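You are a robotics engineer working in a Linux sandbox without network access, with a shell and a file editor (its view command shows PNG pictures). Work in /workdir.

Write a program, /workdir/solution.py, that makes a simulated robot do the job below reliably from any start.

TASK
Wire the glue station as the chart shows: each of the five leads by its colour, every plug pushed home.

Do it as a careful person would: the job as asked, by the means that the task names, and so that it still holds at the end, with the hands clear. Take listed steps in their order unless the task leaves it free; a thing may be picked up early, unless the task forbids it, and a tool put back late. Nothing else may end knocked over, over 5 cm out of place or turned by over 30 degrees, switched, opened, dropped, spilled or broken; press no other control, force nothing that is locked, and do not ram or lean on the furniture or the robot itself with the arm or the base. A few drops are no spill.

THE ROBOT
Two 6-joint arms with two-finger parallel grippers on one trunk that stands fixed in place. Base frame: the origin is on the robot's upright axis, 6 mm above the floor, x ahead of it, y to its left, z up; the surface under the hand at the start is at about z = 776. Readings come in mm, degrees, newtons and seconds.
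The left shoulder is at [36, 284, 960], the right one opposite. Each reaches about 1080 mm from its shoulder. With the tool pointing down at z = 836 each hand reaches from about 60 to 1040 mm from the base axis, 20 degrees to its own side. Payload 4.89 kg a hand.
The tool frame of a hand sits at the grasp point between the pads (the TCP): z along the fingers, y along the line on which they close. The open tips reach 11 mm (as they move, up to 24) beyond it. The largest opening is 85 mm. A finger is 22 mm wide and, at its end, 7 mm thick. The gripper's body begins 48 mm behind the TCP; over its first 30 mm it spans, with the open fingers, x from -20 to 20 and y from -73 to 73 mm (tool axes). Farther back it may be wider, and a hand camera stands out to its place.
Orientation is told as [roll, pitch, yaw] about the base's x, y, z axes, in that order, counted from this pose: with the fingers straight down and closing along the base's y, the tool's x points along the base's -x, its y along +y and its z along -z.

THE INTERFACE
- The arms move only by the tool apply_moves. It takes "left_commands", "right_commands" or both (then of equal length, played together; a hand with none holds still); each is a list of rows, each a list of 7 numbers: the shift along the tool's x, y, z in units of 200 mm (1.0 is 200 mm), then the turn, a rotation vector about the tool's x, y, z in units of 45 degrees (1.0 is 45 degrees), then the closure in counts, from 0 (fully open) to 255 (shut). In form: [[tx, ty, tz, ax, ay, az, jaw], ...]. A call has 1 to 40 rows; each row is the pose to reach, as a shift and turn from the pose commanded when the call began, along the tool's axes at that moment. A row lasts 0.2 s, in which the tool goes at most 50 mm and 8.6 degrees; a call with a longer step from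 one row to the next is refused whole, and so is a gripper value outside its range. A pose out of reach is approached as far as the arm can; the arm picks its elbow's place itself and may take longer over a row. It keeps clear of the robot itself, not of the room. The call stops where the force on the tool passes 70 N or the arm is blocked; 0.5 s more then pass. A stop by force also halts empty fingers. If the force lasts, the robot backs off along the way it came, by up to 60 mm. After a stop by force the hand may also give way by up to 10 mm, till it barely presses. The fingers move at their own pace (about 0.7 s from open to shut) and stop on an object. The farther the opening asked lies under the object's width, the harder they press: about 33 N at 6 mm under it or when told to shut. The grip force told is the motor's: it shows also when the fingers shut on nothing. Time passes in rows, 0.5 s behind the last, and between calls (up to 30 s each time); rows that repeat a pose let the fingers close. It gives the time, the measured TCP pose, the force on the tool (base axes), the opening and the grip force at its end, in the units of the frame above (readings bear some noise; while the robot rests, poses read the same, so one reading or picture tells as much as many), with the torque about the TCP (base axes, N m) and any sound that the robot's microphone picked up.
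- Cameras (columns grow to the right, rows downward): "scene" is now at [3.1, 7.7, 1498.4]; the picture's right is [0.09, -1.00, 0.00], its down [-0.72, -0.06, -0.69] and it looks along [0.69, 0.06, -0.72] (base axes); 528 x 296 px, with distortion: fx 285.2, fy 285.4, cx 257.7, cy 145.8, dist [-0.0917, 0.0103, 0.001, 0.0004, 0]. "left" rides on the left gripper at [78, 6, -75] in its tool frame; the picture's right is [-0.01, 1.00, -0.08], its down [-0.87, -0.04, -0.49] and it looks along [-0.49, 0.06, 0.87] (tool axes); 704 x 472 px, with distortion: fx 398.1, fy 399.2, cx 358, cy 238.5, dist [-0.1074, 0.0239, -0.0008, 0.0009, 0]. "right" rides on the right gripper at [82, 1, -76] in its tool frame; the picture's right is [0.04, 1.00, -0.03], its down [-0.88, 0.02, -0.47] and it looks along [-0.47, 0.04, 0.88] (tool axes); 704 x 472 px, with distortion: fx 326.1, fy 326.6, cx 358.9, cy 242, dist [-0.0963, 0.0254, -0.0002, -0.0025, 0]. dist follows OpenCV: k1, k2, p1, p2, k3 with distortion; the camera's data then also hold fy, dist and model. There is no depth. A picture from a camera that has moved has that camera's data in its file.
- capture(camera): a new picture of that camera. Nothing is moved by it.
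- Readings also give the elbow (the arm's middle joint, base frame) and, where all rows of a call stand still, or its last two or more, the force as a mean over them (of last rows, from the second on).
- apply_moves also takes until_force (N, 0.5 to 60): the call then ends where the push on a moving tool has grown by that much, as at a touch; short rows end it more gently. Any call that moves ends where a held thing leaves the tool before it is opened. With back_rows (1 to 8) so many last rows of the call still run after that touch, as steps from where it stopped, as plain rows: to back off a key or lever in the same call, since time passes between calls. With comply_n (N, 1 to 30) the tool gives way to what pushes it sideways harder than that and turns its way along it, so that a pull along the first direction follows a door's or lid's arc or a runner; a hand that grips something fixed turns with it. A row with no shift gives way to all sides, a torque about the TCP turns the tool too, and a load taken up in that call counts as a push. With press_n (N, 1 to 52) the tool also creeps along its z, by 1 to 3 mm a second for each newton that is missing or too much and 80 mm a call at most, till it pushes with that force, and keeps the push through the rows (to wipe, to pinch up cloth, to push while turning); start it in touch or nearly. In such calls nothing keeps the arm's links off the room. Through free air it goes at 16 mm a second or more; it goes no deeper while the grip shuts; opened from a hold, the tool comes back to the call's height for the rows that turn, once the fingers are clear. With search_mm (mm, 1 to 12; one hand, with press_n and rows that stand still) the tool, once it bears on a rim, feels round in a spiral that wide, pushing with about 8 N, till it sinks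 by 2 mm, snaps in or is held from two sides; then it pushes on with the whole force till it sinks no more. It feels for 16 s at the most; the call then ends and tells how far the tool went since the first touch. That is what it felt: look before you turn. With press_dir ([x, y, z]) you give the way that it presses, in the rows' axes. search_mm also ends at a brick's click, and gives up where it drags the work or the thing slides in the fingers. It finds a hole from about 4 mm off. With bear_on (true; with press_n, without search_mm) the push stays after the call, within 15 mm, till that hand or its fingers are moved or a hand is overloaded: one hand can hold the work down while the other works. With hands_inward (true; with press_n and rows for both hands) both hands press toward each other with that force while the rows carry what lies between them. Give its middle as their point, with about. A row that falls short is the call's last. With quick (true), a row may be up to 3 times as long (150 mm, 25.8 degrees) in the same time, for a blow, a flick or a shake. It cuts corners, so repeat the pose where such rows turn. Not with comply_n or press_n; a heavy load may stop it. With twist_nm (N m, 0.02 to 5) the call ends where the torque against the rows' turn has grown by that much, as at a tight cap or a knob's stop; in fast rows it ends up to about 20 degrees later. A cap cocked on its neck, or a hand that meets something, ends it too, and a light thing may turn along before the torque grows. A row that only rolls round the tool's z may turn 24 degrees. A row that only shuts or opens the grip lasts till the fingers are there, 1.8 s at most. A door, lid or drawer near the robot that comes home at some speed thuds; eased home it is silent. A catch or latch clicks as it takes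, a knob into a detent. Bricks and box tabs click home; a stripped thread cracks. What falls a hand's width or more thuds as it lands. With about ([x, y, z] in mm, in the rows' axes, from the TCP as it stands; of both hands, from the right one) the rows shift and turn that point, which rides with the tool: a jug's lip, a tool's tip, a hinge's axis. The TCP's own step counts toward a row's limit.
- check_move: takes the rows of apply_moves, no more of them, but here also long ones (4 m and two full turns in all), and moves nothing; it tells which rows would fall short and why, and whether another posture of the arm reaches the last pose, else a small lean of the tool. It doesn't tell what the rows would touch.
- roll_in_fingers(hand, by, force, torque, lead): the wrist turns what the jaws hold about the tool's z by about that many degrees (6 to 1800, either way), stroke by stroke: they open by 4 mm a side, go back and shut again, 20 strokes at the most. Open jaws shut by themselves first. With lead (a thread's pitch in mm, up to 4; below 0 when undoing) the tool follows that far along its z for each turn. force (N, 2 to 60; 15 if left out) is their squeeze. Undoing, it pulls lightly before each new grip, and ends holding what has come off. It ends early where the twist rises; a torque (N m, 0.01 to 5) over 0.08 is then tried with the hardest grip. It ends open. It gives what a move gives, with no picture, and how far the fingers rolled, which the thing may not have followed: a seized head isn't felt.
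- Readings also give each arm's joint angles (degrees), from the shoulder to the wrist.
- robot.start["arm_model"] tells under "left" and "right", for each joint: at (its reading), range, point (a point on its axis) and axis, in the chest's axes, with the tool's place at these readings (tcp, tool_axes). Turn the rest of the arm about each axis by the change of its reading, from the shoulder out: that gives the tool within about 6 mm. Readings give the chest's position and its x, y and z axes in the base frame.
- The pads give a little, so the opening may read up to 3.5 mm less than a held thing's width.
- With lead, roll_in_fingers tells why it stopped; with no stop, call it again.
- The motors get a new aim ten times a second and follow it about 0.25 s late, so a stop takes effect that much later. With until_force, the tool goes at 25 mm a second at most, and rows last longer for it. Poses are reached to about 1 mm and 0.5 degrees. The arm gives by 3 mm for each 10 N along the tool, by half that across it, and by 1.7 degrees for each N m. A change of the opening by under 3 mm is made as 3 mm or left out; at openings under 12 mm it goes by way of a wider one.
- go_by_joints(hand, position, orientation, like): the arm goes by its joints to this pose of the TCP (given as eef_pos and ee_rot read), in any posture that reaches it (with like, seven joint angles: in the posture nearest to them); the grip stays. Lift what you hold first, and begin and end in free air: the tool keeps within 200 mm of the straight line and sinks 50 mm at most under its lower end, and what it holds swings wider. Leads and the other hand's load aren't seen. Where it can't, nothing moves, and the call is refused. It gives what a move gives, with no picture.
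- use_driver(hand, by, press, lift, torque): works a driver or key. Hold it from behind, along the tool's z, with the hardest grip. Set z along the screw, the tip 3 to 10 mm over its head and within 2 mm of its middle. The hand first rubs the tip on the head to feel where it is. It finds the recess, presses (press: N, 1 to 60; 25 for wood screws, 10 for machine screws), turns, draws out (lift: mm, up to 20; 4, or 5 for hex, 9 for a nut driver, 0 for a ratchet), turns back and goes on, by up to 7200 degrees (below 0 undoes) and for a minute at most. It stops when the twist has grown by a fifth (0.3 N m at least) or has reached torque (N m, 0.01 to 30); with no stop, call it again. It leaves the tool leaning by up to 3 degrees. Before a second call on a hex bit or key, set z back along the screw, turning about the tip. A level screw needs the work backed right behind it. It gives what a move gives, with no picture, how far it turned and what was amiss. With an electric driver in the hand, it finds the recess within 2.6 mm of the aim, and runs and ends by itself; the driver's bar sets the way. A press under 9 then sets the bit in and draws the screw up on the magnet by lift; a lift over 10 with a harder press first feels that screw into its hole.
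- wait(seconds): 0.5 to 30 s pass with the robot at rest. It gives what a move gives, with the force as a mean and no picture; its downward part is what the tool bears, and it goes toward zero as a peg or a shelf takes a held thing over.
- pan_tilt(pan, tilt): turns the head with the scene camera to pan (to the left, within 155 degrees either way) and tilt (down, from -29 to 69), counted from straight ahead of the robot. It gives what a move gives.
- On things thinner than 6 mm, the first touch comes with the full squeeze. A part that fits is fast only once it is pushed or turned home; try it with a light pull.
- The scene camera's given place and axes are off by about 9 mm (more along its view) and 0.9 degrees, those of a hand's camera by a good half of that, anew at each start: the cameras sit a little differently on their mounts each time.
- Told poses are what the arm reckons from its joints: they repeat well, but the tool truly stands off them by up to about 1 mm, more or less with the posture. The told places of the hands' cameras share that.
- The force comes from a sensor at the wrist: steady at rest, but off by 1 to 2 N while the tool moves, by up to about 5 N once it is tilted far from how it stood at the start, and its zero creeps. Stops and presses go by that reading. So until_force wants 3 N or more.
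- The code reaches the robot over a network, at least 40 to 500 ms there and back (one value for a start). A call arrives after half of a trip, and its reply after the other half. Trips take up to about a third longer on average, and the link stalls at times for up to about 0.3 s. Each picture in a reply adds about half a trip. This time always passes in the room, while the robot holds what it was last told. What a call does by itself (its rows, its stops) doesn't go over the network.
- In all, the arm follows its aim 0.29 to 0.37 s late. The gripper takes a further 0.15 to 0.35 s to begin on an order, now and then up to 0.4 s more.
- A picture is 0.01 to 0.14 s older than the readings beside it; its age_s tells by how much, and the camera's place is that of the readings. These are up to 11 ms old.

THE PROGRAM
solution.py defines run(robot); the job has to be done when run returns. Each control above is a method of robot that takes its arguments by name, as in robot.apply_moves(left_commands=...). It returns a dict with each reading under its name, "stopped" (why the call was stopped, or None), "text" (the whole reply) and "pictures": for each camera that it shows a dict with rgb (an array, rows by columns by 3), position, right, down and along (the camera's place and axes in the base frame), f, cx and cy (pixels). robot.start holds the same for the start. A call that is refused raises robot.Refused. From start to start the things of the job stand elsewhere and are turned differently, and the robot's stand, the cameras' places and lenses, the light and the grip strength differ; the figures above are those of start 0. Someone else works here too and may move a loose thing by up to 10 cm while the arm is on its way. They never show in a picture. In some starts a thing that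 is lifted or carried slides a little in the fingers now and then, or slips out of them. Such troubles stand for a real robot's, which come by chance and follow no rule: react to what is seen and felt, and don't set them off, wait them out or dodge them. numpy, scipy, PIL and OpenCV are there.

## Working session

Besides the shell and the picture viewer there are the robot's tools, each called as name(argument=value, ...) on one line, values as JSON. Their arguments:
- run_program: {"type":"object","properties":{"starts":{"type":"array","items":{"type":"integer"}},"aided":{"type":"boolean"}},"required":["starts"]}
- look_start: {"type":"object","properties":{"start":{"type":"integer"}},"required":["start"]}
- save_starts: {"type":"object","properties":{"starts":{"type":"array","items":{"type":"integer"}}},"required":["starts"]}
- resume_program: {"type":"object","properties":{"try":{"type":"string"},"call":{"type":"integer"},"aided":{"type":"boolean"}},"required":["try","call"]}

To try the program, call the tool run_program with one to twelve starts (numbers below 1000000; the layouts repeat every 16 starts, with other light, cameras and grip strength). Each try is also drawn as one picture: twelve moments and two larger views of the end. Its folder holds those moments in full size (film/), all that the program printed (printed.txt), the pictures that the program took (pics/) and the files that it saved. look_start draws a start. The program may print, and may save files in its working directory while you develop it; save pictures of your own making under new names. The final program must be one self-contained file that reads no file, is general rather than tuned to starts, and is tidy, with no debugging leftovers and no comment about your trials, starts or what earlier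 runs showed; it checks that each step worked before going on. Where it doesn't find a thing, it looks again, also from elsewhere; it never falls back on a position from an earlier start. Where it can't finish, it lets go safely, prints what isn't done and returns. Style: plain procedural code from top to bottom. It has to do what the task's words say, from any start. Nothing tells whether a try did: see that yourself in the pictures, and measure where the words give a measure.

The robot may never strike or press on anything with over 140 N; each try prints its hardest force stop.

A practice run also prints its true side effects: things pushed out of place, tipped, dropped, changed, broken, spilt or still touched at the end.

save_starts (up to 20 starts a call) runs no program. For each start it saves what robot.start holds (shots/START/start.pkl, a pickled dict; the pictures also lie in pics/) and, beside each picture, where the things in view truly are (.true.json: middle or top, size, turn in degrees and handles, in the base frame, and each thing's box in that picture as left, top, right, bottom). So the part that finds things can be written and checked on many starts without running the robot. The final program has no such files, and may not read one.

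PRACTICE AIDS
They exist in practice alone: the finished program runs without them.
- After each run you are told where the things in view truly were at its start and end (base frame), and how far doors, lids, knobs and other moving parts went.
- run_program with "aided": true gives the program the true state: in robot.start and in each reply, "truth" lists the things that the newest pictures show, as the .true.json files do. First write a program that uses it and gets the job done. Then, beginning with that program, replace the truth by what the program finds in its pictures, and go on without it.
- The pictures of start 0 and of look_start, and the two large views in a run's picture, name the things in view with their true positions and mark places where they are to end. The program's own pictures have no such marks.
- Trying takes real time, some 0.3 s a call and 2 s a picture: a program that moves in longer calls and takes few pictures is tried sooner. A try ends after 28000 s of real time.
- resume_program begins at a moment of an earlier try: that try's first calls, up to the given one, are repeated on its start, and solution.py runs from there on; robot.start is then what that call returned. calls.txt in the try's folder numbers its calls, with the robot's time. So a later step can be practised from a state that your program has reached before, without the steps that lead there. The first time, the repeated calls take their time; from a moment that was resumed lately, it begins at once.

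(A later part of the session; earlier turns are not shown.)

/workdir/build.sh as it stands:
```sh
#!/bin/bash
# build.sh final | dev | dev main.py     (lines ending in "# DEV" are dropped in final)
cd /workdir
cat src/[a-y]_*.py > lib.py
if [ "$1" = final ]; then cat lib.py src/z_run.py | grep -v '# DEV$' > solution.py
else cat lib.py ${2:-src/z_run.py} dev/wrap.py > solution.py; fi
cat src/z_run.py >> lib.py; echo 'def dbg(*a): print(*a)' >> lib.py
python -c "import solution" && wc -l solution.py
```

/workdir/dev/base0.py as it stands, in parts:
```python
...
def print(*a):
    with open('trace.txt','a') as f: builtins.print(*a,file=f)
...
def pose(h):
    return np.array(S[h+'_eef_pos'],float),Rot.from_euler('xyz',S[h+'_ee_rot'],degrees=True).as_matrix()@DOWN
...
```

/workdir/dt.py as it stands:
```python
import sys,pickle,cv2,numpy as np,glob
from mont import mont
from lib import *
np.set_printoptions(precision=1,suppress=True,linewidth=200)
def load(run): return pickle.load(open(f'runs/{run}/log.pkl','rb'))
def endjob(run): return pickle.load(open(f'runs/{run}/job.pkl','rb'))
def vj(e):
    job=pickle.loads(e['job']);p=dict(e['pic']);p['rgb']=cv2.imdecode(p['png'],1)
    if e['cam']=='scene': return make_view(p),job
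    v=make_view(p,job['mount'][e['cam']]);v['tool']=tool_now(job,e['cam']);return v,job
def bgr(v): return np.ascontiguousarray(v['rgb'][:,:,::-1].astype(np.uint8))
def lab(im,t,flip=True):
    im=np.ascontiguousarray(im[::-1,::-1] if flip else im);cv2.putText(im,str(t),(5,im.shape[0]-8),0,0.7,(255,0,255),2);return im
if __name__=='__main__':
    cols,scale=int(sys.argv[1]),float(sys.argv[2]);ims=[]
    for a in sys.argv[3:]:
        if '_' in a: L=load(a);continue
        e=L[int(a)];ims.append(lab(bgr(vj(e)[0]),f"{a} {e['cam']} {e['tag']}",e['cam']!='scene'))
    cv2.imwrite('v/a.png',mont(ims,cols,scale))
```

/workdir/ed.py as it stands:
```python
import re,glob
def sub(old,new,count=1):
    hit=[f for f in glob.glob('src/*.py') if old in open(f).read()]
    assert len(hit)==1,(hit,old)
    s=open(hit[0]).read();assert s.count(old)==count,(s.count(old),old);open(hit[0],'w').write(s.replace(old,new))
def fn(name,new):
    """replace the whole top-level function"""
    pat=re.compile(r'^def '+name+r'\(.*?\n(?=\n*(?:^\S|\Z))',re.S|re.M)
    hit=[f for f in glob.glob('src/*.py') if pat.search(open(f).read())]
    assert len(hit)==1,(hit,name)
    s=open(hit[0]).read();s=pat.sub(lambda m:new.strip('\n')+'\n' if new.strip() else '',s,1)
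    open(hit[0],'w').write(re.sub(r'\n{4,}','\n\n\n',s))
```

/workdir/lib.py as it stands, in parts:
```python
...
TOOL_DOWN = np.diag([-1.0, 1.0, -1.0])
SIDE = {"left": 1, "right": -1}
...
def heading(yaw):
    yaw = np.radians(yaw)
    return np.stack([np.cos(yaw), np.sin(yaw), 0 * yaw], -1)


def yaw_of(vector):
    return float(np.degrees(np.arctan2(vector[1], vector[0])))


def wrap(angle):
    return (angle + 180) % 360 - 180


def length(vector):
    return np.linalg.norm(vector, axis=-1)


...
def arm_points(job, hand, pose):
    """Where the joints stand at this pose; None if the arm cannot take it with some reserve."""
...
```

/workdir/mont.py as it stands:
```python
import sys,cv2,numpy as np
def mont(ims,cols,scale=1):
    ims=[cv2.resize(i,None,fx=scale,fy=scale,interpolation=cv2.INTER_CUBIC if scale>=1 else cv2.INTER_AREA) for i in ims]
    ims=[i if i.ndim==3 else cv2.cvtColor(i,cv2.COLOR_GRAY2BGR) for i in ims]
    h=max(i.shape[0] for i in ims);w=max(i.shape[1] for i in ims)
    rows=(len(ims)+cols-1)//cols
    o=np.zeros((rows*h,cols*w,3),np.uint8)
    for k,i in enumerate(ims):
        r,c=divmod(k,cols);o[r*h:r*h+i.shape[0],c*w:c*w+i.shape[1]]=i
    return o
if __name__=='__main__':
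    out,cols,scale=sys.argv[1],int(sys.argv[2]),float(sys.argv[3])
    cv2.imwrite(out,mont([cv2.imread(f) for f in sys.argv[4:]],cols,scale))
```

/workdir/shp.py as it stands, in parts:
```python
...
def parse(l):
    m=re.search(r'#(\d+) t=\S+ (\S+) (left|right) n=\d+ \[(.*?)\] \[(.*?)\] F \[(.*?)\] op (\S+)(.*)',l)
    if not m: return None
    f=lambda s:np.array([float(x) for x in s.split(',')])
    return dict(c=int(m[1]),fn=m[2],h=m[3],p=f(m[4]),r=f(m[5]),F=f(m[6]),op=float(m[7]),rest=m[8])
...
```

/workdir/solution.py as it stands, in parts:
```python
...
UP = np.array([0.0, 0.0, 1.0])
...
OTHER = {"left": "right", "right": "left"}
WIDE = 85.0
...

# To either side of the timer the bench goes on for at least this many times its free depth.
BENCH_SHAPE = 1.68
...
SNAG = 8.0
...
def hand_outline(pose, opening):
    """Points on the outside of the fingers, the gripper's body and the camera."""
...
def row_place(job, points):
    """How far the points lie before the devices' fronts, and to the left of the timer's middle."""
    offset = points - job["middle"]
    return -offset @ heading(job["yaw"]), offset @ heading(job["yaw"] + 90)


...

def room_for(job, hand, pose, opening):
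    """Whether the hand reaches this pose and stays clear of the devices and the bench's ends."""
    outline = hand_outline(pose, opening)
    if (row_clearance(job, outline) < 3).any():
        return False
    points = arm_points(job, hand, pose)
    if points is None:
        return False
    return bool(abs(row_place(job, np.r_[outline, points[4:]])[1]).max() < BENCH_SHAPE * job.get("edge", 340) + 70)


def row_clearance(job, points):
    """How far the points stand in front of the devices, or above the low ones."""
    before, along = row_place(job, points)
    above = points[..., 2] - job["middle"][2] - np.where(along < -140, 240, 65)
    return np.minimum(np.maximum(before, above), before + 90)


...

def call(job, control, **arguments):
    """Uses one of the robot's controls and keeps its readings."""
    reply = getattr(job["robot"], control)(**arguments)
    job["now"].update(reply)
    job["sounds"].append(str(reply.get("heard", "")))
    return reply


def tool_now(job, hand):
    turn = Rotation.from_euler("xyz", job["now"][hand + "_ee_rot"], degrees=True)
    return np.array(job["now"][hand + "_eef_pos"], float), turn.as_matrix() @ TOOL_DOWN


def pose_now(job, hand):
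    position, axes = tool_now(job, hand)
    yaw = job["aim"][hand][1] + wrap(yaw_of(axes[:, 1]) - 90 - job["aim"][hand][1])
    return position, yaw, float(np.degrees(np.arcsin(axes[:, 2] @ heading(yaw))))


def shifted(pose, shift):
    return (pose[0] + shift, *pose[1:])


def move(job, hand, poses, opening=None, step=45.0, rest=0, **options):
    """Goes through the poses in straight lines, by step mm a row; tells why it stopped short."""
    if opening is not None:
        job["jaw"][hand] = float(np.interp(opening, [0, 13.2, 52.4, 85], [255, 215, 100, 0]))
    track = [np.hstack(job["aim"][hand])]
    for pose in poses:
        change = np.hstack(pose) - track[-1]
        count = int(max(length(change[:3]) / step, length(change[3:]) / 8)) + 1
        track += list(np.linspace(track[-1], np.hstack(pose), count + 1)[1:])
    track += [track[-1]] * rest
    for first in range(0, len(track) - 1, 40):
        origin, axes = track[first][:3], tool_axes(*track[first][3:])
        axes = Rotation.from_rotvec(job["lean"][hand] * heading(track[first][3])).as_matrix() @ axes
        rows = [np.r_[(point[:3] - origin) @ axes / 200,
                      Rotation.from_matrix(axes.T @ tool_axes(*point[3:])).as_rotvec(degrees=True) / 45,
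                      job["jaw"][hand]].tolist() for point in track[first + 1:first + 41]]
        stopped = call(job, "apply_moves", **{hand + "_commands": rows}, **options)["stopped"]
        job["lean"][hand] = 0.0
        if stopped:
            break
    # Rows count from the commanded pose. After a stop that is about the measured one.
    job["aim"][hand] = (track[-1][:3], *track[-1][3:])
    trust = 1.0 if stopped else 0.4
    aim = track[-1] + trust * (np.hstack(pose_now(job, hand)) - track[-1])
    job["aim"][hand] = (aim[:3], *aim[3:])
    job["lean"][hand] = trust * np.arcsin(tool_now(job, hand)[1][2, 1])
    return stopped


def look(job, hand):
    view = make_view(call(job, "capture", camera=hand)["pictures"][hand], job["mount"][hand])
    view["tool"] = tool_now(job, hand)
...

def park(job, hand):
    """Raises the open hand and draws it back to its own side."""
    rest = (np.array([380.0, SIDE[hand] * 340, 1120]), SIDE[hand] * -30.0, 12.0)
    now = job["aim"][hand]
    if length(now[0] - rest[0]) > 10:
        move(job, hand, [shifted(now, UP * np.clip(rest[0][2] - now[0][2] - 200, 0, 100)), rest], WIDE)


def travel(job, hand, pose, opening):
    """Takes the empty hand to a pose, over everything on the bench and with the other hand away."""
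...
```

```bash
cd /workdir && grep -h -o "hand): .*" runs/0[12]*/trace.txt | cut -c1-48 | sort | uniq -c; grep -h -o "HEARD [a-z, ]*" runs/02*/trace.txt | cut -c1-18| sort | uniq -c; python - <<'E'
from dt import *
n=pickle.loads(load('027_start57')[-1]['job'])['now'];print({k:v for k,v in n.items() if 'stop' in k and 'changed' not in str(v)})
n=pickle.loads(load('027_start57')[75]['job'])['now'];print({k:v for k,v in n.items() if 'stop' in k and 'changed' not in str(v)})
n=pickle.loads(load('027_start55')[150]['job'])['now'];print({k:v for k,v in n.items() if 'stop' in k and 'changed' not in str(v)})
import re
res=[]
for d in sorted(glob.glob('runs/02[47]_start*')):
    j=endjob(d[5:]);j['now']={'chest position':[0,0,960.]}
    for l in open(d+'/trace.txt'):
        m=re.search(r' (\w+) (left|right) n=\d+ (\[.*?\]) (\[.*?\])',l)
        if m and m[1]!='nudge':
            h=m[2];p=np.array(eval(m[3]));R=Rotation.from_euler('xyz',eval(m[4]),degrees=True).as_matrix()@TOOL_DOWN;yaw=wrap(yaw_of(R[:,1])-90)
            P=arm_points(j,h,(p,yaw,np.degrees(np.arcsin(R[:,2]@heading(yaw)))))
            if P is not None: res.append((round(length(np.r_[p[None],P[4:]][:,:2]-[380,-SIDE[h]*340]).min()),d[-2:],m[1],h))
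print(sorted(res)[:25])
E
```

```text
      1 hand): the arm was blocked (forearm on something
   2227 hand): the force on the tool changed by as much 
      6 hand): the force on the tool passed its limit at
      7 hand): the held thing left the tool; the command
    275 HEARD snap 
      1 HEARD snap stopped
      3 HEARD thud 
      1 HEARD thud, thud 
{'stopped': None, 'stopped in row 4 (right hand)': 'the arm was blocked (forearm on something outside); the commanded pose is now the measured one', 'stops so far': '2, the hardest at 70 N', 'stopped in row 13 (right hand)': 'the force on the tool passed its limit at 70 N (the readings are from after the stop); the commanded pose is now the measured one'}
{'stopped': None, 'stopped in row 4 (right hand)': 'the arm was blocked (forearm on something outside); the commanded pose is now the measured one', 'stops so far': 1}
{'stopped': None, 'stopped in row 3 (right hand)': 'the held thing left the tool; the commanded pose is now the measured one'}
[(95, '34', 'measure_lie', 'left'), (101, '39', 'carry', 'left'), (102, '39', 'lay_down', 'left'), (109, '34', 'measure_lie', 'left'), (124, '34', 'travel', 'left'), (141, '50', 'measure_lie', 'left'), (153, '55', 'measure_lie', 'left'), (158, '34', 'reach_down', 'left'), (158, '34', 'travel', 'left'), (159, '57', 'reach_down', 'right'), (159, '57', 'travel', 'right'), (169, '40', 'measure_lie', 'left'), (170, '55', 'reach_down', 'left'), (171, '55', 'travel', 'left'), (178, '57', 'travel', 'right'), (189, '55', 'travel', 'left'), (192, '39', 'get_clear', 'left'), (199, '44', 'measure_lie', 'left'), (205, '37', 'get_clear', 'right'), (205, '50', 'travel', 'left'), (205, '53', 'get_clear', 'right'), (211, '34', 'travel', 'left'), (211, '34', 'travel', 'left'), (211, '57', 'lay_down',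 'right'), (212, '34', 'travel', 'left')]
```

```bash
cd /workdir && diff -rq src /tmp/src_028; python - <<'E'
from ed import *
sub('''# To either side of the timer''','''# Where a hand waits while the other one works.
REST = {hand: (np.array([380.0, side * 340, 1120]), side * -30.0, 12.0) for hand, side in SIDE.items()}

# The robot's remarks with these words are passed on to the operator.
MISHAPS = ("leant", "blocked", "passed its limit", "out of reach", "left the tool", "thud", "pop")

# To either side of the timer''')
fn('room_for','''
def room_for(job, hand, pose, opening):
    """Whether the hand reaches this pose, clear of the devices, the resting hand and the wall on the right."""
    outline = hand_outline(pose, opening)
    if (row_clearance(job, outline) < 3).any():
        return False
    points = arm_points(job, hand, pose)
    if points is None or length((np.vstack([pose[0], points[4:]]) - REST[OTHER[hand]][0])[:, :2]).min() < 155:
        return False
    along, end = row_place(job, np.r_[outline, points[4:]])[1], BENCH_SHAPE * job.get("edge", 340)
    return bool(along.min() > -end and along.max() < end + 70)
''')
fn('call','''
def call(job, control, **arguments):
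    """Uses one of the robot's controls and keeps its readings."""
    reply = getattr(job["robot"], control)(**arguments)
    job["now"].update(reply)
    job["sounds"].append(str(reply.get("heard", "")))
    for remark in reply["text"].splitlines():
        if any(word in remark for word in MISHAPS):
            print(f"Warning at {job['now']['time_s']:.0f} s: {remark}")
    return reply
''')
sub('''def move(job, hand, poses, opening=None, step=45.0, rest=0, **options):''','''def move(job, hand, poses, opening=None, step=45.0, rest=0, dodge=True, **options):''')
sub('''        stopped = call(job, "apply_moves", **{hand + "_commands": rows}, **options)["stopped"]
''','''        reply = call(job, "apply_moves", **{hand + "_commands": rows}, **options)
        stopped = reply["stopped"] or next((why for key, why in reply.items() if "out of reach" in key), None)
''')
sub('''    job["lean"][hand] = trust * np.arcsin(tool_now(job, hand)[1][2, 1])
    return stopped
''','''    job["lean"][hand] = trust * np.arcsin(tool_now(job, hand)[1][2, 1])
    # A hand that the other arm has stopped steps to its own side, so that its next move is free.
    if dodge and "other arm" in str(stopped):
        move(job, hand, [shifted(job["aim"][hand], SIDE[hand] * 160 * heading(90))], dodge=False, until_force=SNAG)
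    return stopped
''')
fn('park','''
def park(job, hand):
    """Raises the open hand and draws it back to its own side."""
    for _ in range(3):
        now, rest = job["aim"][hand], REST[hand]
        if length(now[0] - rest[0]) > 10:
            move(job, hand, [shifted(now, UP * np.clip(rest[0][2] - now[0][2] - 200, 0, 100)), rest], WIDE)
''')
E
cat > dev/p1.py <<'E'
def run(robot):
    job = {"robot": robot, "now": dict(robot.start), "sounds": [], "aim": {}, "lean": {}, "jaw": {}}
    for hand in SIDE:
        job["aim"][hand] = (None, 0.0, 0.0); job["aim"][hand] = pose_now(job, hand); job["lean"][hand] = job["jaw"][hand] = 0.0
    job["middle"], job["yaw"] = np.array([777., 169, 794]), 5.0
    for k in range(2):
        print(travel(job, "right", (np.array([470., 10 + 135 * k, 1130]), 5.0, 5.0), WIDE), job["aim"]["right"], job["now"]["right_eef_pos"])
    print(travel(job, "right", (np.array([445., 339, 830]), -40.0, 0.0), WIDE), job["aim"]["right"], job["now"]["right_eef_pos"])
    print(move(job, "right", [(np.array([560., 200, 840]), -40.0, 0.0), (np.array([445., 339, 840]), -40.0, 0.0)], WIDE), job["now"]["right_eef_pos"])
    park(job, "right"); print(job["aim"]["right"], job["now"]["right_eef_pos"], job["now"]["right_ee_rot"])
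    print(robot.capture(camera="left")["text"])
E
cat src/[a-y]_*.py dev/p1.py > solution.py
```

```text
(no output)
```

resume_program(try="029_start75", call=85)

```text
start 75: the program ran to its end; ended at 190 s after 10 calls; force stops 0; side effects: none; picture: runs/031_start75/film.png
truly, at the start (base frame, mm): black lead middle [522.0, 322.0, 761.0]; black plug middle [572.0, 154.0, 763.0], turned -82.0 degrees; black plug middle [575.0, 251.0, 763.0], turned 100.0 degrees; yellow lead middle [751.0, -90.0, 761.0]; yellow plug middle [703.0, 34.0, 763.0], turned 173.0 degrees; yellow plug middle [763.0, 91.0, 763.0], turned -168.0 degrees; red lead middle [630.0, 426.0, 759.0]; red plug middle [638.0, 248.0, 763.0], turned 26.0 degrees; red plug middle [711.0, 281.0, 763.0], turned -129.0 degrees; blue lead middle [665.0, -86.0, 760.0]; blue plug middle [601.0, 72.0, 763.0], turned -26.0 degrees; blue plug middle [669.0, 88.0, 763.0], turned -8.0 degrees; green lead middle [619.0, -167.0, 759.0]; green plug middle [504.0, -54.0, 763.0], turned 49.0 degrees; green plug middle [537.0, -30.0, 763.0], turned -144.0 degrees
truly, at the end (base frame, mm): black lead middle [502.0, 358.0, 761.0]; black plug middle [535.0, 205.0, 763.0], turned -91.0 degrees; black plug middle [575.0, 246.0, 763.0], turned -122.0 degrees; yellow lead middle [514.0, 264.0, 780.0]; yellow plug middle [554.0, 198.0, 764.0], turned -163.0 degrees; yellow plug middle [659.0, 109.0, 763.0], turned -138.0 degrees; red lead middle [630.0, 426.0, 759.0]; red plug middle [638.0, 248.0, 763.0], turned 26.0 degrees; red plug middle [711.0, 281.0, 763.0], turned -129.0 degrees; blue lead middle [631.0, 13.0, 761.0]; blue plug middle [588.0, 81.0, 763.0], turned -112.0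 degrees; blue plug middle [561.0, 214.0, 763.0], turned -74.0 degrees; green lead middle [619.0, -167.0, 759.0]; green plug middle [504.0, -54.0, 763.0], turned 49.0 degrees; green plug middle [537.0, -30.0, 763.0], turned -144.0 degrees
Warning at 155 s: right hand out of reach, approached as far as the arm can: row 1 (row 1: the arm would meet the other arm; short by 27.0 mm and 0.0 degrees)
row 1 (row 1: the arm would meet the other arm; short by 27.0 mm and 0.0 degrees) (array([445.74, 178.8 , 851.68]), np.float64(-40.30000000000001), np.float64(-0.4000000000000002)) [446.4, 178.8, 851.8]
None (array([ 470.  ,  145.16, 1130.32]), np.float64(5.1235557754566345), np.float64(5.040003090715659)) [470.0, 145.4, 1130.8]
Warning at 167 s: right hand out of reach, approached as far as the arm can: row 8 (row 8: the arm would meet the other arm; short by 11.0 mm and 2.0 degrees)
row 8 (row 8: the arm would meet the other arm; short by 11.0 mm and 2.0 degrees) (array([448.92, 147.82, 918.56]), np.float64(-32.60094243999542), np.float64(0.9000008223327932)) [448.8, 147.4, 918.8]
None [446.1, 338.0, 840.4]
Warning at 179 s: right hand out of reach, approached as far as the arm can: row 1 (row 1: the arm would meet the other arm; short by 29.0 mm and 0.0 degrees)
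(array([ 379.28, -339.6 , 1120.16]), np.float64(29.945359196971253), np.float64(12.080064890993631)) [378.2, -339.0, 1120.4] [0.3, -12.2, 29.8]
taken
```

```bash
cd /workdir && bash build.sh final && md5sum solution.py && wc solution.py && grep -n -i -E "dbg|DEV$|pickle|open\(|truth" solution.py; awk 'length>120' solution.py | wc -l; python -c "import ast;ast.parse(open('solution.py').read())"; diff /tmp/solution_029.py solution.py
```

```text
1532 solution.py
55b467bb30f08fc00778d6729a76675e  solution.py
 1532  9916 75852 solution.py
0
25a26,31
> # Where a hand waits while the other one works.
> REST = {hand: (np.array([380.0, side * 340, 1120]), side * -30.0, 12.0) for hand, side in SIDE.items()}
> 
> # The robot's remarks with these words are passed on to the operator.
> MISHAPS = ("leant", "blocked", "passed its limit", "out of reach", "left the tool", "thud", "pop")
> 
209c215
<     """Whether the hand reaches this pose and stays clear of the devices and the bench's ends."""
---
>     """Whether the hand reaches this pose, clear of the devices, the resting hand and the wall on the right."""
214c220
<     if points is None:
---
>     if points is None or length((np.vstack([pose[0], points[4:]]) - REST[OTHER[hand]][0])[:, :2]).min() < 155:
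216c222,223
<     return bool(abs(row_place(job, np.r_[outline, points[4:]])[1]).max() < BENCH_SHAPE * job.get("edge", 340) + 70)
---
>     along, end = row_place(job, np.r_[outline, points[4:]])[1], BENCH_SHAPE * job.get("edge", 340)
>     return bool(along.min() > -end and along.max() < end + 70)
232a240,242
>     for remark in reply["text"].splitlines():
>         if any(word in remark for word in MISHAPS):
>             print(f"Warning at {job['now']['time_s']:.0f} s: {remark}")
251c261
< def move(job, hand, poses, opening=None, step=45.0, rest=0, **options):
---
> def move(job, hand, poses, opening=None, step=45.0, rest=0, dodge=True, **options):
267c277,278
<         stopped = call(job, "apply_moves", **{hand + "_commands": rows}, **options)["stopped"]
---
>         reply = call(job, "apply_moves", **{hand + "_commands": rows}, **options)
>         stopped = reply["stopped"] or next((why for key, why in reply.items() if "out of reach" in key), None)
276a288,290
>     # A hand that the other arm has stopped steps to its own side, so that its next move is free.
>     if dodge and "other arm" in str(stopped):
>         move(job, hand, [shifted(job["aim"][hand], SIDE[hand] * 160 * heading(90))], dodge=False, until_force=SNAG)
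295,298c309,312
<     rest = (np.array([380.0, SIDE[hand] * 340, 1120]), SIDE[hand] * -30.0, 12.0)
<     now = job["aim"][hand]
<     if length(now[0] - rest[0]) > 10:
<         move(job, hand, [shifted(now, UP * np.clip(rest[0][2] - now[0][2] - 200, 0, 100)), rest], WIDE)
---
>     for _ in range(3):
>         now, rest = job["aim"][hand], REST[hand]
>         if length(now[0] - rest[0]) > 10:
>             move(job, hand, [shifted(now, UP * np.clip(rest[0][2] - now[0][2] - 200, 0, 100)), rest], WIDE)
```

```bash
cd /workdir && cp solution.py /tmp/solution_032.py && rm -rf /tmp/src_032 && cp -r src /tmp/src_032 && sed -n 1,520p solution.py
```

```text
"""Wires the glue station.

The hand cameras find the sockets and are calibrated on them. Each plug is then taken from
the table with the hand leaning back and pushed into its socket until it snaps home. A plug
that lies awkwardly is first laid down on a free spot.

Lengths are in mm and angles in degrees. A pose is (TCP position, yaw, tilt): yaw is the
heading of the side away from the camera, tilt how far the fingers lean towards that heading.
"""
import itertools

import cv2
import numpy as np
from scipy import ndimage
from scipy.optimize import least_squares
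from scipy.spatial.transform import Rotation

UP = np.array([0.0, 0.0, 1.0])
TOOL_DOWN = np.diag([-1.0, 1.0, -1.0])
SIDE = {"left": 1, "right": -1}
OTHER = {"left": "right", "right": "left"}
WIDE = 85.0
SOCKET_HEIGHT = 41.0
PLUG_RADIUS = 6.3

# Where a hand waits while the other one works.
REST = {hand: (np.array([380.0, side * 340, 1120]), side * -30.0, 12.0) for hand, side in SIDE.items()}

# The robot's remarks with these words are passed on to the operator.
MISHAPS = ("leant", "blocked", "passed its limit", "out of reach", "left the tool", "thud", "pop")

# To either side of the timer the bench goes on for at least this many times its free depth.
BENCH_SHAPE = 1.68

# A carried lead that pulls with this many newtons has caught on something.
SNAG = 8.0

# For plugging in, the hand leans by this much and the plug's body ends this far ahead of the TCP.
WORK_TILT = 30.0
WORK_FRONT = 26.0

# For a hard push the TCP stands this high above the socket; the later ones are for a plug that sits aslant.
BOOT_DROPS = (14.7, 12.5, 16.5)

# The glue timer's sockets from left to right, and the devices on either side of it.
TIMER = ["COUNT", "POWER", "TABLE", "LAMP", "VALVE"]
DEVICES = {"left": ["power supply", "toy counter"], "right": ["glue valve", "turntable", "curing lamp"]}
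DEVICE_TINT = {"power supply": (0.33, 0.33, 0.34), "toy counter": (0.50, 0.41, 0.09),
               "glue valve": (0.62, 0.18, 0.20), "turntable": (0.17, 0.29, 0.54),
               "curing lamp": (0.22, 0.52, 0.26)}

# The station's wiring chart: each lead's left and right socket.
WIRING = {"yellow": ("toy counter", "COUNT"), "blue": ("TABLE", "turntable"), "green": ("LAMP", "curing lamp"),
          "red": ("VALVE", "glue valve"), "black": ("power supply", "POWER")}

# Plugged in at both ends, this lead would lie on those to the left. So its second end waits aside till last.
LAST_LEAD = "yellow"
ASIDE = "aside"

# A plug can be taken this far from the boot of the lead's other plug before the cable is taut.
LEASH = 470.0

# Places from which to look over the bench: before the row, along it, yaw, tilt and distance.
OVERVIEWS = [(170, 0, 0, 5, 500), (150, 240, 0, 0, 450), (230, 100, -15, 10, 480), (60, 40, -25, 0, 400),
             (140, 360, 10, 5, 420)]

# The leads' colours (hue, its spread, least saturation) and the lengths of their pins.
HUES = {"red": (-5, 27, 0.34), "yellow": (48, 26, 0.33), "green": (130, 48, 0.21), "blue": (222, 38, 0.28)}
PINS = {"black": 9.5, "yellow": 14.0, "red": 30.0, "blue": 30.0, "green": 9.5}


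# ---------------------------------------------------------------- geometry

def heading(yaw):
    yaw = np.radians(yaw)
    return np.stack([np.cos(yaw), np.sin(yaw), 0 * yaw], -1)


def yaw_of(vector):
    return float(np.degrees(np.arctan2(vector[1], vector[0])))


def wrap(angle):
    return (angle + 180) % 360 - 180


def length(vector):
    return np.linalg.norm(vector, axis=-1)


def at_height(point, z):
    return np.array([point[0], point[1], z], float)


def tool_axes(yaw, tilt):
    return Rotation.from_euler("ZY", [yaw, -tilt], degrees=True).as_matrix() @ TOOL_DOWN


def make_view(picture, mount=np.zeros(6)):
    """A picture with its camera; mount is a shift and a turn that correct the camera's place."""
    view = {"rgb": np.asarray(picture["rgb"], np.float32),
            "place": np.array(picture["position"], float),
            "axes": np.array([picture["right"], picture["down"], picture["along"]], float).T,
            "lens": np.array([[picture["f"], 0, picture["cx"]],
                              [0, picture.get("fy", picture["f"]), picture["cy"]], [0, 0, 1]]),
            "dist": np.array(picture.get("dist", np.zeros(5)), float)}
    view["grey"] = view["rgb"].mean(2)
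    return remounted(view, mount)


def remounted(view, mount):
    turn = Rotation.from_rotvec(mount[3:], degrees=True).as_matrix()
    return dict(view, place=view["place"] + view["axes"] @ mount[:3], axes=view["axes"] @ turn)


def project(view, points):
    local = (points - view["place"]) @ view["axes"]
    depth = np.maximum(local[..., 2], 1.0)
    x, y = local[..., 0] / depth, local[..., 1] / depth
    k1, k2, p1, p2, k3 = view["dist"]
    r = np.minimum(x * x + y * y, 3.0)
    gain = 1 + r * (k1 + r * (k2 + r * k3))
    bent = np.stack([x * gain + 2 * p1 * x * y + p2 * (r + 2 * x * x),
                     y * gain + 2 * p2 * x * y + p1 * (r + 2 * y * y)], -1)
    return bent * np.diag(view["lens"])[:2] + view["lens"][:2, 2]


def rays(view, pixels):
    flat = cv2.undistortPoints(np.array(pixels, float).reshape(-1, 1, 2), view["lens"], view["dist"])
    return np.c_[flat.reshape(-1, 2), np.ones(len(flat))] @ view["axes"].T


def sample(image, pixels):
    pixels = pixels.astype(np.float32)
    return cv2.remap(image, pixels[..., 0], pixels[..., 1], cv2.INTER_LINEAR,
                     borderMode=cv2.BORDER_REPLICATE)


def in_sight(view, points):
    """Which points lie in the picture, and not behind the open fingers."""
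    pixels = project(view, points)
    seen = ((pixels > 1) & (pixels < np.array(view["grey"].shape[::-1]) - 2)).all(-1)
    tcp, axes = view["tool"]
    camera = (view["place"] - tcp) @ axes
    ray = (points - view["place"]) @ axes
    for x in (13, -13):
        hit = camera + ray * ((x - camera[0]) / np.minimum(ray[..., :1], -1e-6))
        y, z = abs(hit[..., 1]), hit[..., 2]
        seen &= (z > 14) | ((z > -30) & ((y < 37) | (y > 66 - z / 3)))
    return seen


def triangulate(places, directions):
    """The point nearest to all the lines, and its largest distance from one of them."""
    directions = np.array(directions) / length(np.array(directions))[:, None]
    across = np.eye(3) - directions[:, :, None] * directions[:, None, :]
    point = np.linalg.lstsq(across.sum(0), np.einsum("nij,nj->i", across, places), rcond=None)[0]
    return point, length(np.cross(point - np.array(places), directions)).max()


# ---------------------------------------------------------------- what the arms can reach

def arm_chain(arm, angles):
    """The joints' points and axes and the tool's place and axes at these joint angles."""
    turns = Rotation.from_rotvec(arm["axis"] * (angles - arm["at"])[:, None], degrees=True).as_matrix()
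    turn, shift, points, axes = np.eye(3), np.zeros(3), [], []
    for point, axis, own in zip(arm["point"], arm["axis"], turns):
        points.append(turn @ point + shift)
        axes.append(turn @ axis)
        turn, shift = turn @ own, shift + turn @ (point - own @ point)
    return np.array(points), np.array(axes), turn @ arm["tcp"] + shift, turn @ arm["tool_axes"].T


def arm_points(job, hand, pose):
    """Where the joints stand at this pose; None if the arm cannot take it with some reserve."""
    position, yaw, tilt = pose
    arm = job["arms"][hand]
    chest, goal = np.array(job["now"]["chest position"]), tool_axes(yaw, tilt)
    angles = arm["at"].copy()
    angles[-1] += (yaw - yaw_of(-arm["tool_axes"][0])) * arm["axis"][-1, 2]
    for _ in range(16):
        points, axes, tcp, tool = arm_chain(arm, angles)
        miss = np.r_[(position - chest - tcp) / 400, Rotation.from_matrix(goal @ tool.T).as_rotvec()]
        if length(miss) < 0.002:
            free = np.minimum(angles - arm["range"][:, 0], arm["range"][:, 1] - angles)
            fine = (free >= [5, 5, -1, 12, 5, 5, 7]).all() and 25 < abs(angles[5]) < 155
            return points + chest if fine else None
        jacobian = np.c_[np.cross(axes, tcp - points) / 400, axes].T
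        step = np.degrees(jacobian.T @ np.linalg.solve(jacobian @ jacobian.T + 1e-4 * np.eye(6), miss))
        angles += step * min(1, 25 / abs(step).max())
    return None


def hand_outline(pose, opening):
    """Points on the outside of the fingers, the gripper's body and the camera."""
    half = opening / 2
    slabs = [(-11, 11, half + 7, 24), (-8, 8, half + 14, 18), (-14, 14, half + 24, -25),
             (-19, 19, min(half + 38, 73), -45), (-19, 19, min(half + 52, 73), -65),
             (-58, 40, 25, -70), (-45, 45, 45, -100), (62, 102, 24, -62), (-45, 45, 45, -240)]
    local = [(x, side * y, z) for *ends, y, z in slabs for x in ends for side in (-1, 1)]
    return pose[0] + np.array(local) @ tool_axes(*pose[1:]).T


def row_place(job, points):
    """How far the points lie before the devices' fronts, and to the left of the timer's middle."""
    offset = points - job["middle"]
    return -offset @ heading(job["yaw"]), offset @ heading(job["yaw"] + 90)


def row_point(job, before, along, z):
    return at_height(job["middle"] - before * heading(job["yaw"]) + along * heading(job["yaw"] + 90), z)


def room_for(job, hand, pose, opening):
    """Whether the hand reaches this pose, clear of the devices, the resting hand and the wall on the right."""
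    outline = hand_outline(pose, opening)
    if (row_clearance(job, outline) < 3).any():
        return False
    points = arm_points(job, hand, pose)
    if points is None or length((np.vstack([pose[0], points[4:]]) - REST[OTHER[hand]][0])[:, :2]).min() < 155:
        return False
    along, end = row_place(job, np.r_[outline, points[4:]])[1], BENCH_SHAPE * job.get("edge", 340)
    return bool(along.min() > -end and along.max() < end + 70)


def row_clearance(job, points):
    """How far the points stand in front of the devices, or above the low ones."""
    before, along = row_place(job, points)
    above = points[..., 2] - job["middle"][2] - np.where(along < -140, 240, 65)
    return np.minimum(np.maximum(before, above), before + 90)


# ---------------------------------------------------------------- moving

def call(job, control, **arguments):
    """Uses one of the robot's controls and keeps its readings."""
    reply = getattr(job["robot"], control)(**arguments)
    job["now"].update(reply)
    job["sounds"].append(str(reply.get("heard", "")))
    for remark in reply["text"].splitlines():
        if any(word in remark for word in MISHAPS):
            print(f"Warning at {job['now']['time_s']:.0f} s: {remark}")
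    return reply


def tool_now(job, hand):
    turn = Rotation.from_euler("xyz", job["now"][hand + "_ee_rot"], degrees=True)
    return np.array(job["now"][hand + "_eef_pos"], float), turn.as_matrix() @ TOOL_DOWN


def pose_now(job, hand):
    position, axes = tool_now(job, hand)
    yaw = job["aim"][hand][1] + wrap(yaw_of(axes[:, 1]) - 90 - job["aim"][hand][1])
    return position, yaw, float(np.degrees(np.arcsin(axes[:, 2] @ heading(yaw))))


def shifted(pose, shift):
    return (pose[0] + shift, *pose[1:])


def move(job, hand, poses, opening=None, step=45.0, rest=0, dodge=True, **options):
    """Goes through the poses in straight lines, by step mm a row; tells why it stopped short."""
    if opening is not None:
        job["jaw"][hand] = float(np.interp(opening, [0, 13.2, 52.4, 85], [255, 215, 100, 0]))
    track = [np.hstack(job["aim"][hand])]
    for pose in poses:
        change = np.hstack(pose) - track[-1]
        count = int(max(length(change[:3]) / step, length(change[3:]) / 8)) + 1
        track += list(np.linspace(track[-1], np.hstack(pose), count + 1)[1:])
    track += [track[-1]] * rest
    for first in range(0, len(track) - 1, 40):
        origin, axes = track[first][:3], tool_axes(*track[first][3:])
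        axes = Rotation.from_rotvec(job["lean"][hand] * heading(track[first][3])).as_matrix() @ axes
        rows = [np.r_[(point[:3] - origin) @ axes / 200,
                      Rotation.from_matrix(axes.T @ tool_axes(*point[3:])).as_rotvec(degrees=True) / 45,
                      job["jaw"][hand]].tolist() for point in track[first + 1:first + 41]]
        reply = call(job, "apply_moves", **{hand + "_commands": rows}, **options)
        stopped = reply["stopped"] or next((why for key, why in reply.items() if "out of reach" in key), None)
        job["lean"][hand] = 0.0
        if stopped:
            break
    # Rows count from the commanded pose. After a stop that is about the measured one.
    job["aim"][hand] = (track[-1][:3], *track[-1][3:])
    trust = 1.0 if stopped else 0.4
    aim = track[-1] + trust * (np.hstack(pose_now(job, hand)) - track[-1])
    job["aim"][hand] = (aim[:3], *aim[3:])
    job["lean"][hand] = trust * np.arcsin(tool_now(job, hand)[1][2, 1])
    # A hand that the other arm has stopped steps to its own side, so that its next move is free.
    if dodge and "other arm" in str(stopped):
        move(job, hand, [shifted(job["aim"][hand], SIDE[hand] * 160 * heading(90))], dodge=False, until_force=SNAG)
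    return stopped


def look(job, hand):
    view = make_view(call(job, "capture", camera=hand)["pictures"][hand], job["mount"][hand])
    view["tool"] = tool_now(job, hand)
    return view


def looking_pose(job, hand, target, yaw, tilt, distance):
    """The pose from which the camera sees the target this far away, clear of the fingers."""
    place = job["camera"][hand]
    sight = np.array([11, 0, 85]) - place
    return target - tool_axes(yaw, tilt) @ (place + sight * distance / length(sight)), yaw, tilt


def park(job, hand):
    """Raises the open hand and draws it back to its own side."""
    for _ in range(3):
        now, rest = job["aim"][hand], REST[hand]
        if length(now[0] - rest[0]) > 10:
            move(job, hand, [shifted(now, UP * np.clip(rest[0][2] - now[0][2] - 200, 0, 100)), rest], WIDE)


def travel(job, hand, pose, opening):
    """Takes the empty hand to a pose, over everything on the bench and with the other hand away."""
    park(job, OTHER[hand])
    safe = job["middle"][2] + 85
    ends = [shifted(end, -tool_axes(*end[1:])[:, 2] * max(safe - end[0][2], 0)) for end in (job["aim"][hand], pose)]
    way = [hand_outline((point[:3], *point[3:]), opening) for point in np.linspace(*map(np.hstack, ends), 12)]
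    lack = -row_clearance(job, np.array(way[1:-1])).min()
    if lack > 0:
        ends[1:1] = [shifted(end, -(lack + 10) * heading(job["yaw"])) for end in ends]
    return move(job, hand, ends + [pose], opening, rest=1)


# ---------------------------------------------------------------- seeing the sockets

def five_spots(view, z):
    """Five dark spots in an evenly spaced row, left to right, as points at the height z."""
    grey = np.log(view["grey"] + 15)
    strength = np.zeros_like(grey)
    for size in (2.2, 3.0, 4.2, 6.0, 8.5):
        dy, dx = np.gradient(cv2.GaussianBlur(grey, (0, 0), size))
        (dyy, dxy), dxx = np.gradient(dy), np.gradient(dx, axis=1)
        strength = np.maximum(strength, size ** 2 * ((dxx + dyy) / 2 - np.hypot((dxx - dyy) / 2, dxy)))
    rows, columns = np.nonzero((strength == ndimage.maximum_filter(strength, 9)) & (strength > 0.07))
    order = np.argsort(-strength[rows, columns])[:80]
    if len(order) < 5:
        return None
    weight = strength[rows, columns][order]
    direction = rays(view, np.c_[columns, rows][order])
    spots = view["place"] + direction * (z - view["place"][2]) / np.minimum(direction[:, 2:], -1e-3)
    angle = np.linspace(0, 2 * np.pi, 16, endpoint=False)
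    around = spots[:, None] + 15 * np.c_[0 * angle, np.cos(angle), np.sin(angle)]
    smooth = cv2.GaussianBlur(grey, (0, 0), 1.0)
    contrast = np.sort(sample(smooth, project(view, around)), 1)[:, 2] - smooth[rows, columns][order]
    weight = np.clip(contrast, 0, weight)
    best, found = 0.05, None
    for first, last in itertools.permutations(spots, 2):
        span = first - last
        if 110 < span[1] < 260 and abs(span[0]) < 0.7 * span[1]:
            gaps = length(np.linspace(first, last, 5)[:, None] - spots)
            chosen = gaps.argmin(1)
            score = weight[chosen].min() * (1 - (gaps.min(1).max() / (0.025 * length(span))) ** 2)
            if score > best:
                best, found = score, spots[chosen]
    return found


def timer_from(sightings):
    """The timer's sockets from the three sightings that agree best, or None."""
    best, found = 28.0, None
    for three in itertools.combinations(sightings, 3):
        places, spots = (np.array(part) for part in zip(*three))
        fits = [triangulate(places, spots[:, number] - places) for number in range(5)]
        points = np.array([point for point, _ in fits])
        error = max(miss for _, miss in fits) + np.ptp(points[:, 2])
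        if error < best and np.ptp(places[:, 1]) > 300 and 130 < length(points[0] - points[4]) < 230:
            best, found = error, points
    return found


def ring_scores(view, middle, yaw, width, height):
    """Points of an upright face around middle, how much each looks like a socket, and its radius."""
    u, z = np.meshgrid(np.arange(-width - 11, width + 11.1, 0.5), np.arange(-height - 11, height + 11.1, 0.5))
    points = middle + u[..., None] * heading(yaw + 90) + z[..., None] * UP
    face = cv2.GaussianBlur(np.log(sample(view["grey"], project(view, points)) + 10), (0, 0), 0.8)
    dz, du = np.gradient(face)
    unit = in_sight(view, points) / (np.hypot(du, dz) + 0.02)
    x, y = np.meshgrid(np.arange(-11, 11.1, 0.5), np.arange(-11, 11.1, 0.5))
    reach, radii, scores = np.hypot(x, y) + 1e-6, np.arange(6.5, 10.1, 0.5), []
    for radius in radii:
        ring = np.exp(-((reach - radius) / 0.4) ** 2)
        scores.append(sum(cv2.matchTemplate(np.float32(slope * unit), np.float32(ring * way / reach / ring.sum()),
                                            cv2.TM_CCORR) for slope, way in ((du, x), (dz, y))))
    return points[22:-22, 22:-22], np.max(scores, 0), radii[np.argmax(scores, 0)]


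def socket_pixel(view, guess, yaw):
    """The pixel of the socket's middle near guess, fitted to its rim; None if it does not show."""
    sight = guess - view["place"]
    if length(sight) > 420 or sight @ heading(yaw) < 0.4 * length(sight):
        return None
    angle = np.linspace(0, 2 * np.pi, 64, endpoint=False)
    spokes = np.outer(np.cos(angle), heading(yaw + 90)) + np.outer(np.sin(angle), UP)
    if not in_sight(view, guess + 12 * spokes).all():
        return None
    points, scores, radii = ring_scores(view, guess, yaw, 10, 10)
    best = np.unravel_index(scores.argmax(), scores.shape)
    if scores[best] < 0.65:
        return None
    middle, radius = points[best], radii[best]
    shape = np.c_[np.cos(angle), np.sin(angle), np.ones(64), np.cos(2 * angle), np.sin(2 * angle)]
    for _ in range(2):
        reach = radius + np.arange(-1.3, 1.31, 0.1)
        profile = sample(view["grey"], project(view, middle + spokes[:, None] * reach[:, None]))
        rise = np.maximum(np.gradient(cv2.GaussianBlur(profile, (7, 1), 1.5), axis=1), 1e-3) ** 3
        rim, weight = rise @ reach / rise.sum(1), np.ones(64)
        for _ in range(5):
            fit = np.linalg.lstsq(shape * weight[:, None], rim * weight, rcond=None)[0]
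            weight = 1 / (1 + ((rim - shape @ fit) / 0.2) ** 2)
        middle, radius = middle + fit[0] * spokes[0] + fit[1] * UP, fit[2]
    return project(view, middle)


def adjust(views, marks, sockets):
    """Fits the camera's mount and the sockets to the marks: (view number, socket, pixel)."""
    names = [name for name in sockets if sum(mark[1] == name for mark in marks) > 1]

    def misfit(values):
        moved = [remounted(view, values[:6]) for view in views]
        places = dict(zip(names, values[6:].reshape(-1, 3)))
        errors = [(project(moved[number], places[name]) - pixel) / 0.5
                  for number, name, pixel in marks if name in places]
        return np.concatenate(errors + [values[:3] / 8, values[3:6] / 0.8])

    fit = least_squares(misfit, np.concatenate([np.zeros(6)] + [sockets[name] for name in names]))
    fit = least_squares(misfit, fit.x, loss="cauchy", f_scale=2)
    return fit.x[:6], dict(zip(names, fit.x[6:].reshape(-1, 3)))


def measure_sockets(views, mount, sockets, yaw):
    """Refines the mount and the sockets on the rims that show in the views."""
    for _ in range(2):
        marks = [(number, name, socket_pixel(remounted(view, mount), place, yaw))
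                 for number, view in enumerate(views) for name, place in sockets.items()]
        mount, sockets = adjust(views, [mark for mark in marks if mark[2] is not None], sockets)
    return mount, sockets


def rings(view, middle, yaw, width, height):
    """The sockets that a view shows on the upright faces around middle, left to right."""
    points, scores, _ = ring_scores(view, middle, yaw, width, height)
    peaks = points[(scores == ndimage.maximum_filter(scores, (161, 61))) & (scores > 0.68)]
    return peaks[np.argsort(-peaks[:, 1])]


def timer_rings(view, middle, yaw):
    """The five evenly spaced sockets near middle, or None."""
    found = rings(view, middle, yaw, 160, 40)
    for first in range(len(found) - 4):
        five = found[first:first + 5]
        if length(five - np.linspace(five[0], five[4], 5)).max() < 4:
            return five
    return None


def lone_sockets(views, middle, yaw):
    """Sockets that several views show on the faces around middle, each with its face's colour."""
    hits = [(view, point) for view in views for point in rings(view, middle, yaw, 250, 10)]
    found = []
    for _, point in hits:
        near = [(view, other) for view, other in hits if length(other - point) < 8]
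        if len(near) > 1 and all(length(place - point) > 50 for place, _ in found):
            beside = np.outer([-19, -16, -13, 13, 16, 19], heading(yaw + 90))[None]
            colours = [sample(view["rgb"], project(view, other + beside))[0] for view, other in near]
            found.append((np.median([other for _, other in near], 0), np.median(np.concatenate(colours), 0)))
    return found


def name_sockets(found, names):
    """Tells the lone sockets apart by the colours of their devices."""
    def unlikeness(order):
        return sum(length(colour / colour.sum() - DEVICE_TINT[name]) for name, (_, colour) in zip(names, order))

    order = min(itertools.permutations(found, len(names)), key=unlikeness, default=())
    return {name: place for name, (place, _) in zip(names, order)}


# ---------------------------------------------------------------- seeing the leads


def ramp(value, low, high):
    return np.clip((value - low) / (high - low), 0, 1)


def lead_hues(rgb):
    """How much each pixel of a white-balanced map has each lead's hue."""
    hue, saturation, value = cv2.split(cv2.cvtColor(rgb, cv2.COLOR_RGB2HSV))
    saturation = saturation * value / (value + 0.15)
    return {colour: ramp(saturation, 0.7 * least, 1.3 * least) * (abs(wrap(hue - tone)) < spread)
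            for colour, (tone, spread, least) in HUES.items()}


def lead_colours(rgb):
    """How much each pixel of a white-balanced map shows each lead."""
    layers, value = lead_hues(rgb), rgb.max(2)
    ground = ndimage.grey_closing(cv2.blur(value, (3, 3)), 37) + 0.01
    layers["black"] = ramp(value / ground, 0.62, 0.45) * (1 - sum(layers.values())) * (ground > 0.5)
    shows = {}
    for colour, layer in layers.items():
        # Gaps are bridged where another cable crosses, or where a black plug's top face shines.
        cover = ndimage.maximum_filter(sum(layers[other] for other in HUES if other != colour), 3)
        cover = np.maximum(cover, ramp(value / ground, 0.85, 0.7) * (colour == "black"))
        bridged = cv2.morphologyEx(layer, cv2.MORPH_CLOSE, cv2.getStructuringElement(cv2.MORPH_ELLIPSE, (13, 13)))
        narrow = ndimage.grey_opening(cv2.blur(layer, (9, 9)), 37) < 0.5
        shows[colour] = np.maximum(layer, np.minimum(bridged, cover)) * narrow
    return shows


def top_view(job, views, middle, half):
    """A level map around middle, a pixel a mm, with the leads' colours. Later views fill the first one's gaps."""
    y, x = np.mgrid[-half[1]:half[1] + 1, -half[0]:half[0] + 1]
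    points = middle + np.stack([x, y, 0 * x], -1)
    before, along = row_place(job, points)
    seen, rgb = in_sight(views[0], points), sample(views[0]["rgb"], project(views[0], points))
    for view in views[1:]:
        gaps = in_sight(view, points) & ~ndimage.minimum_filter(seen, 15)
        rgb[gaps] = sample(view["rgb"], project(view, points))[gaps]
```

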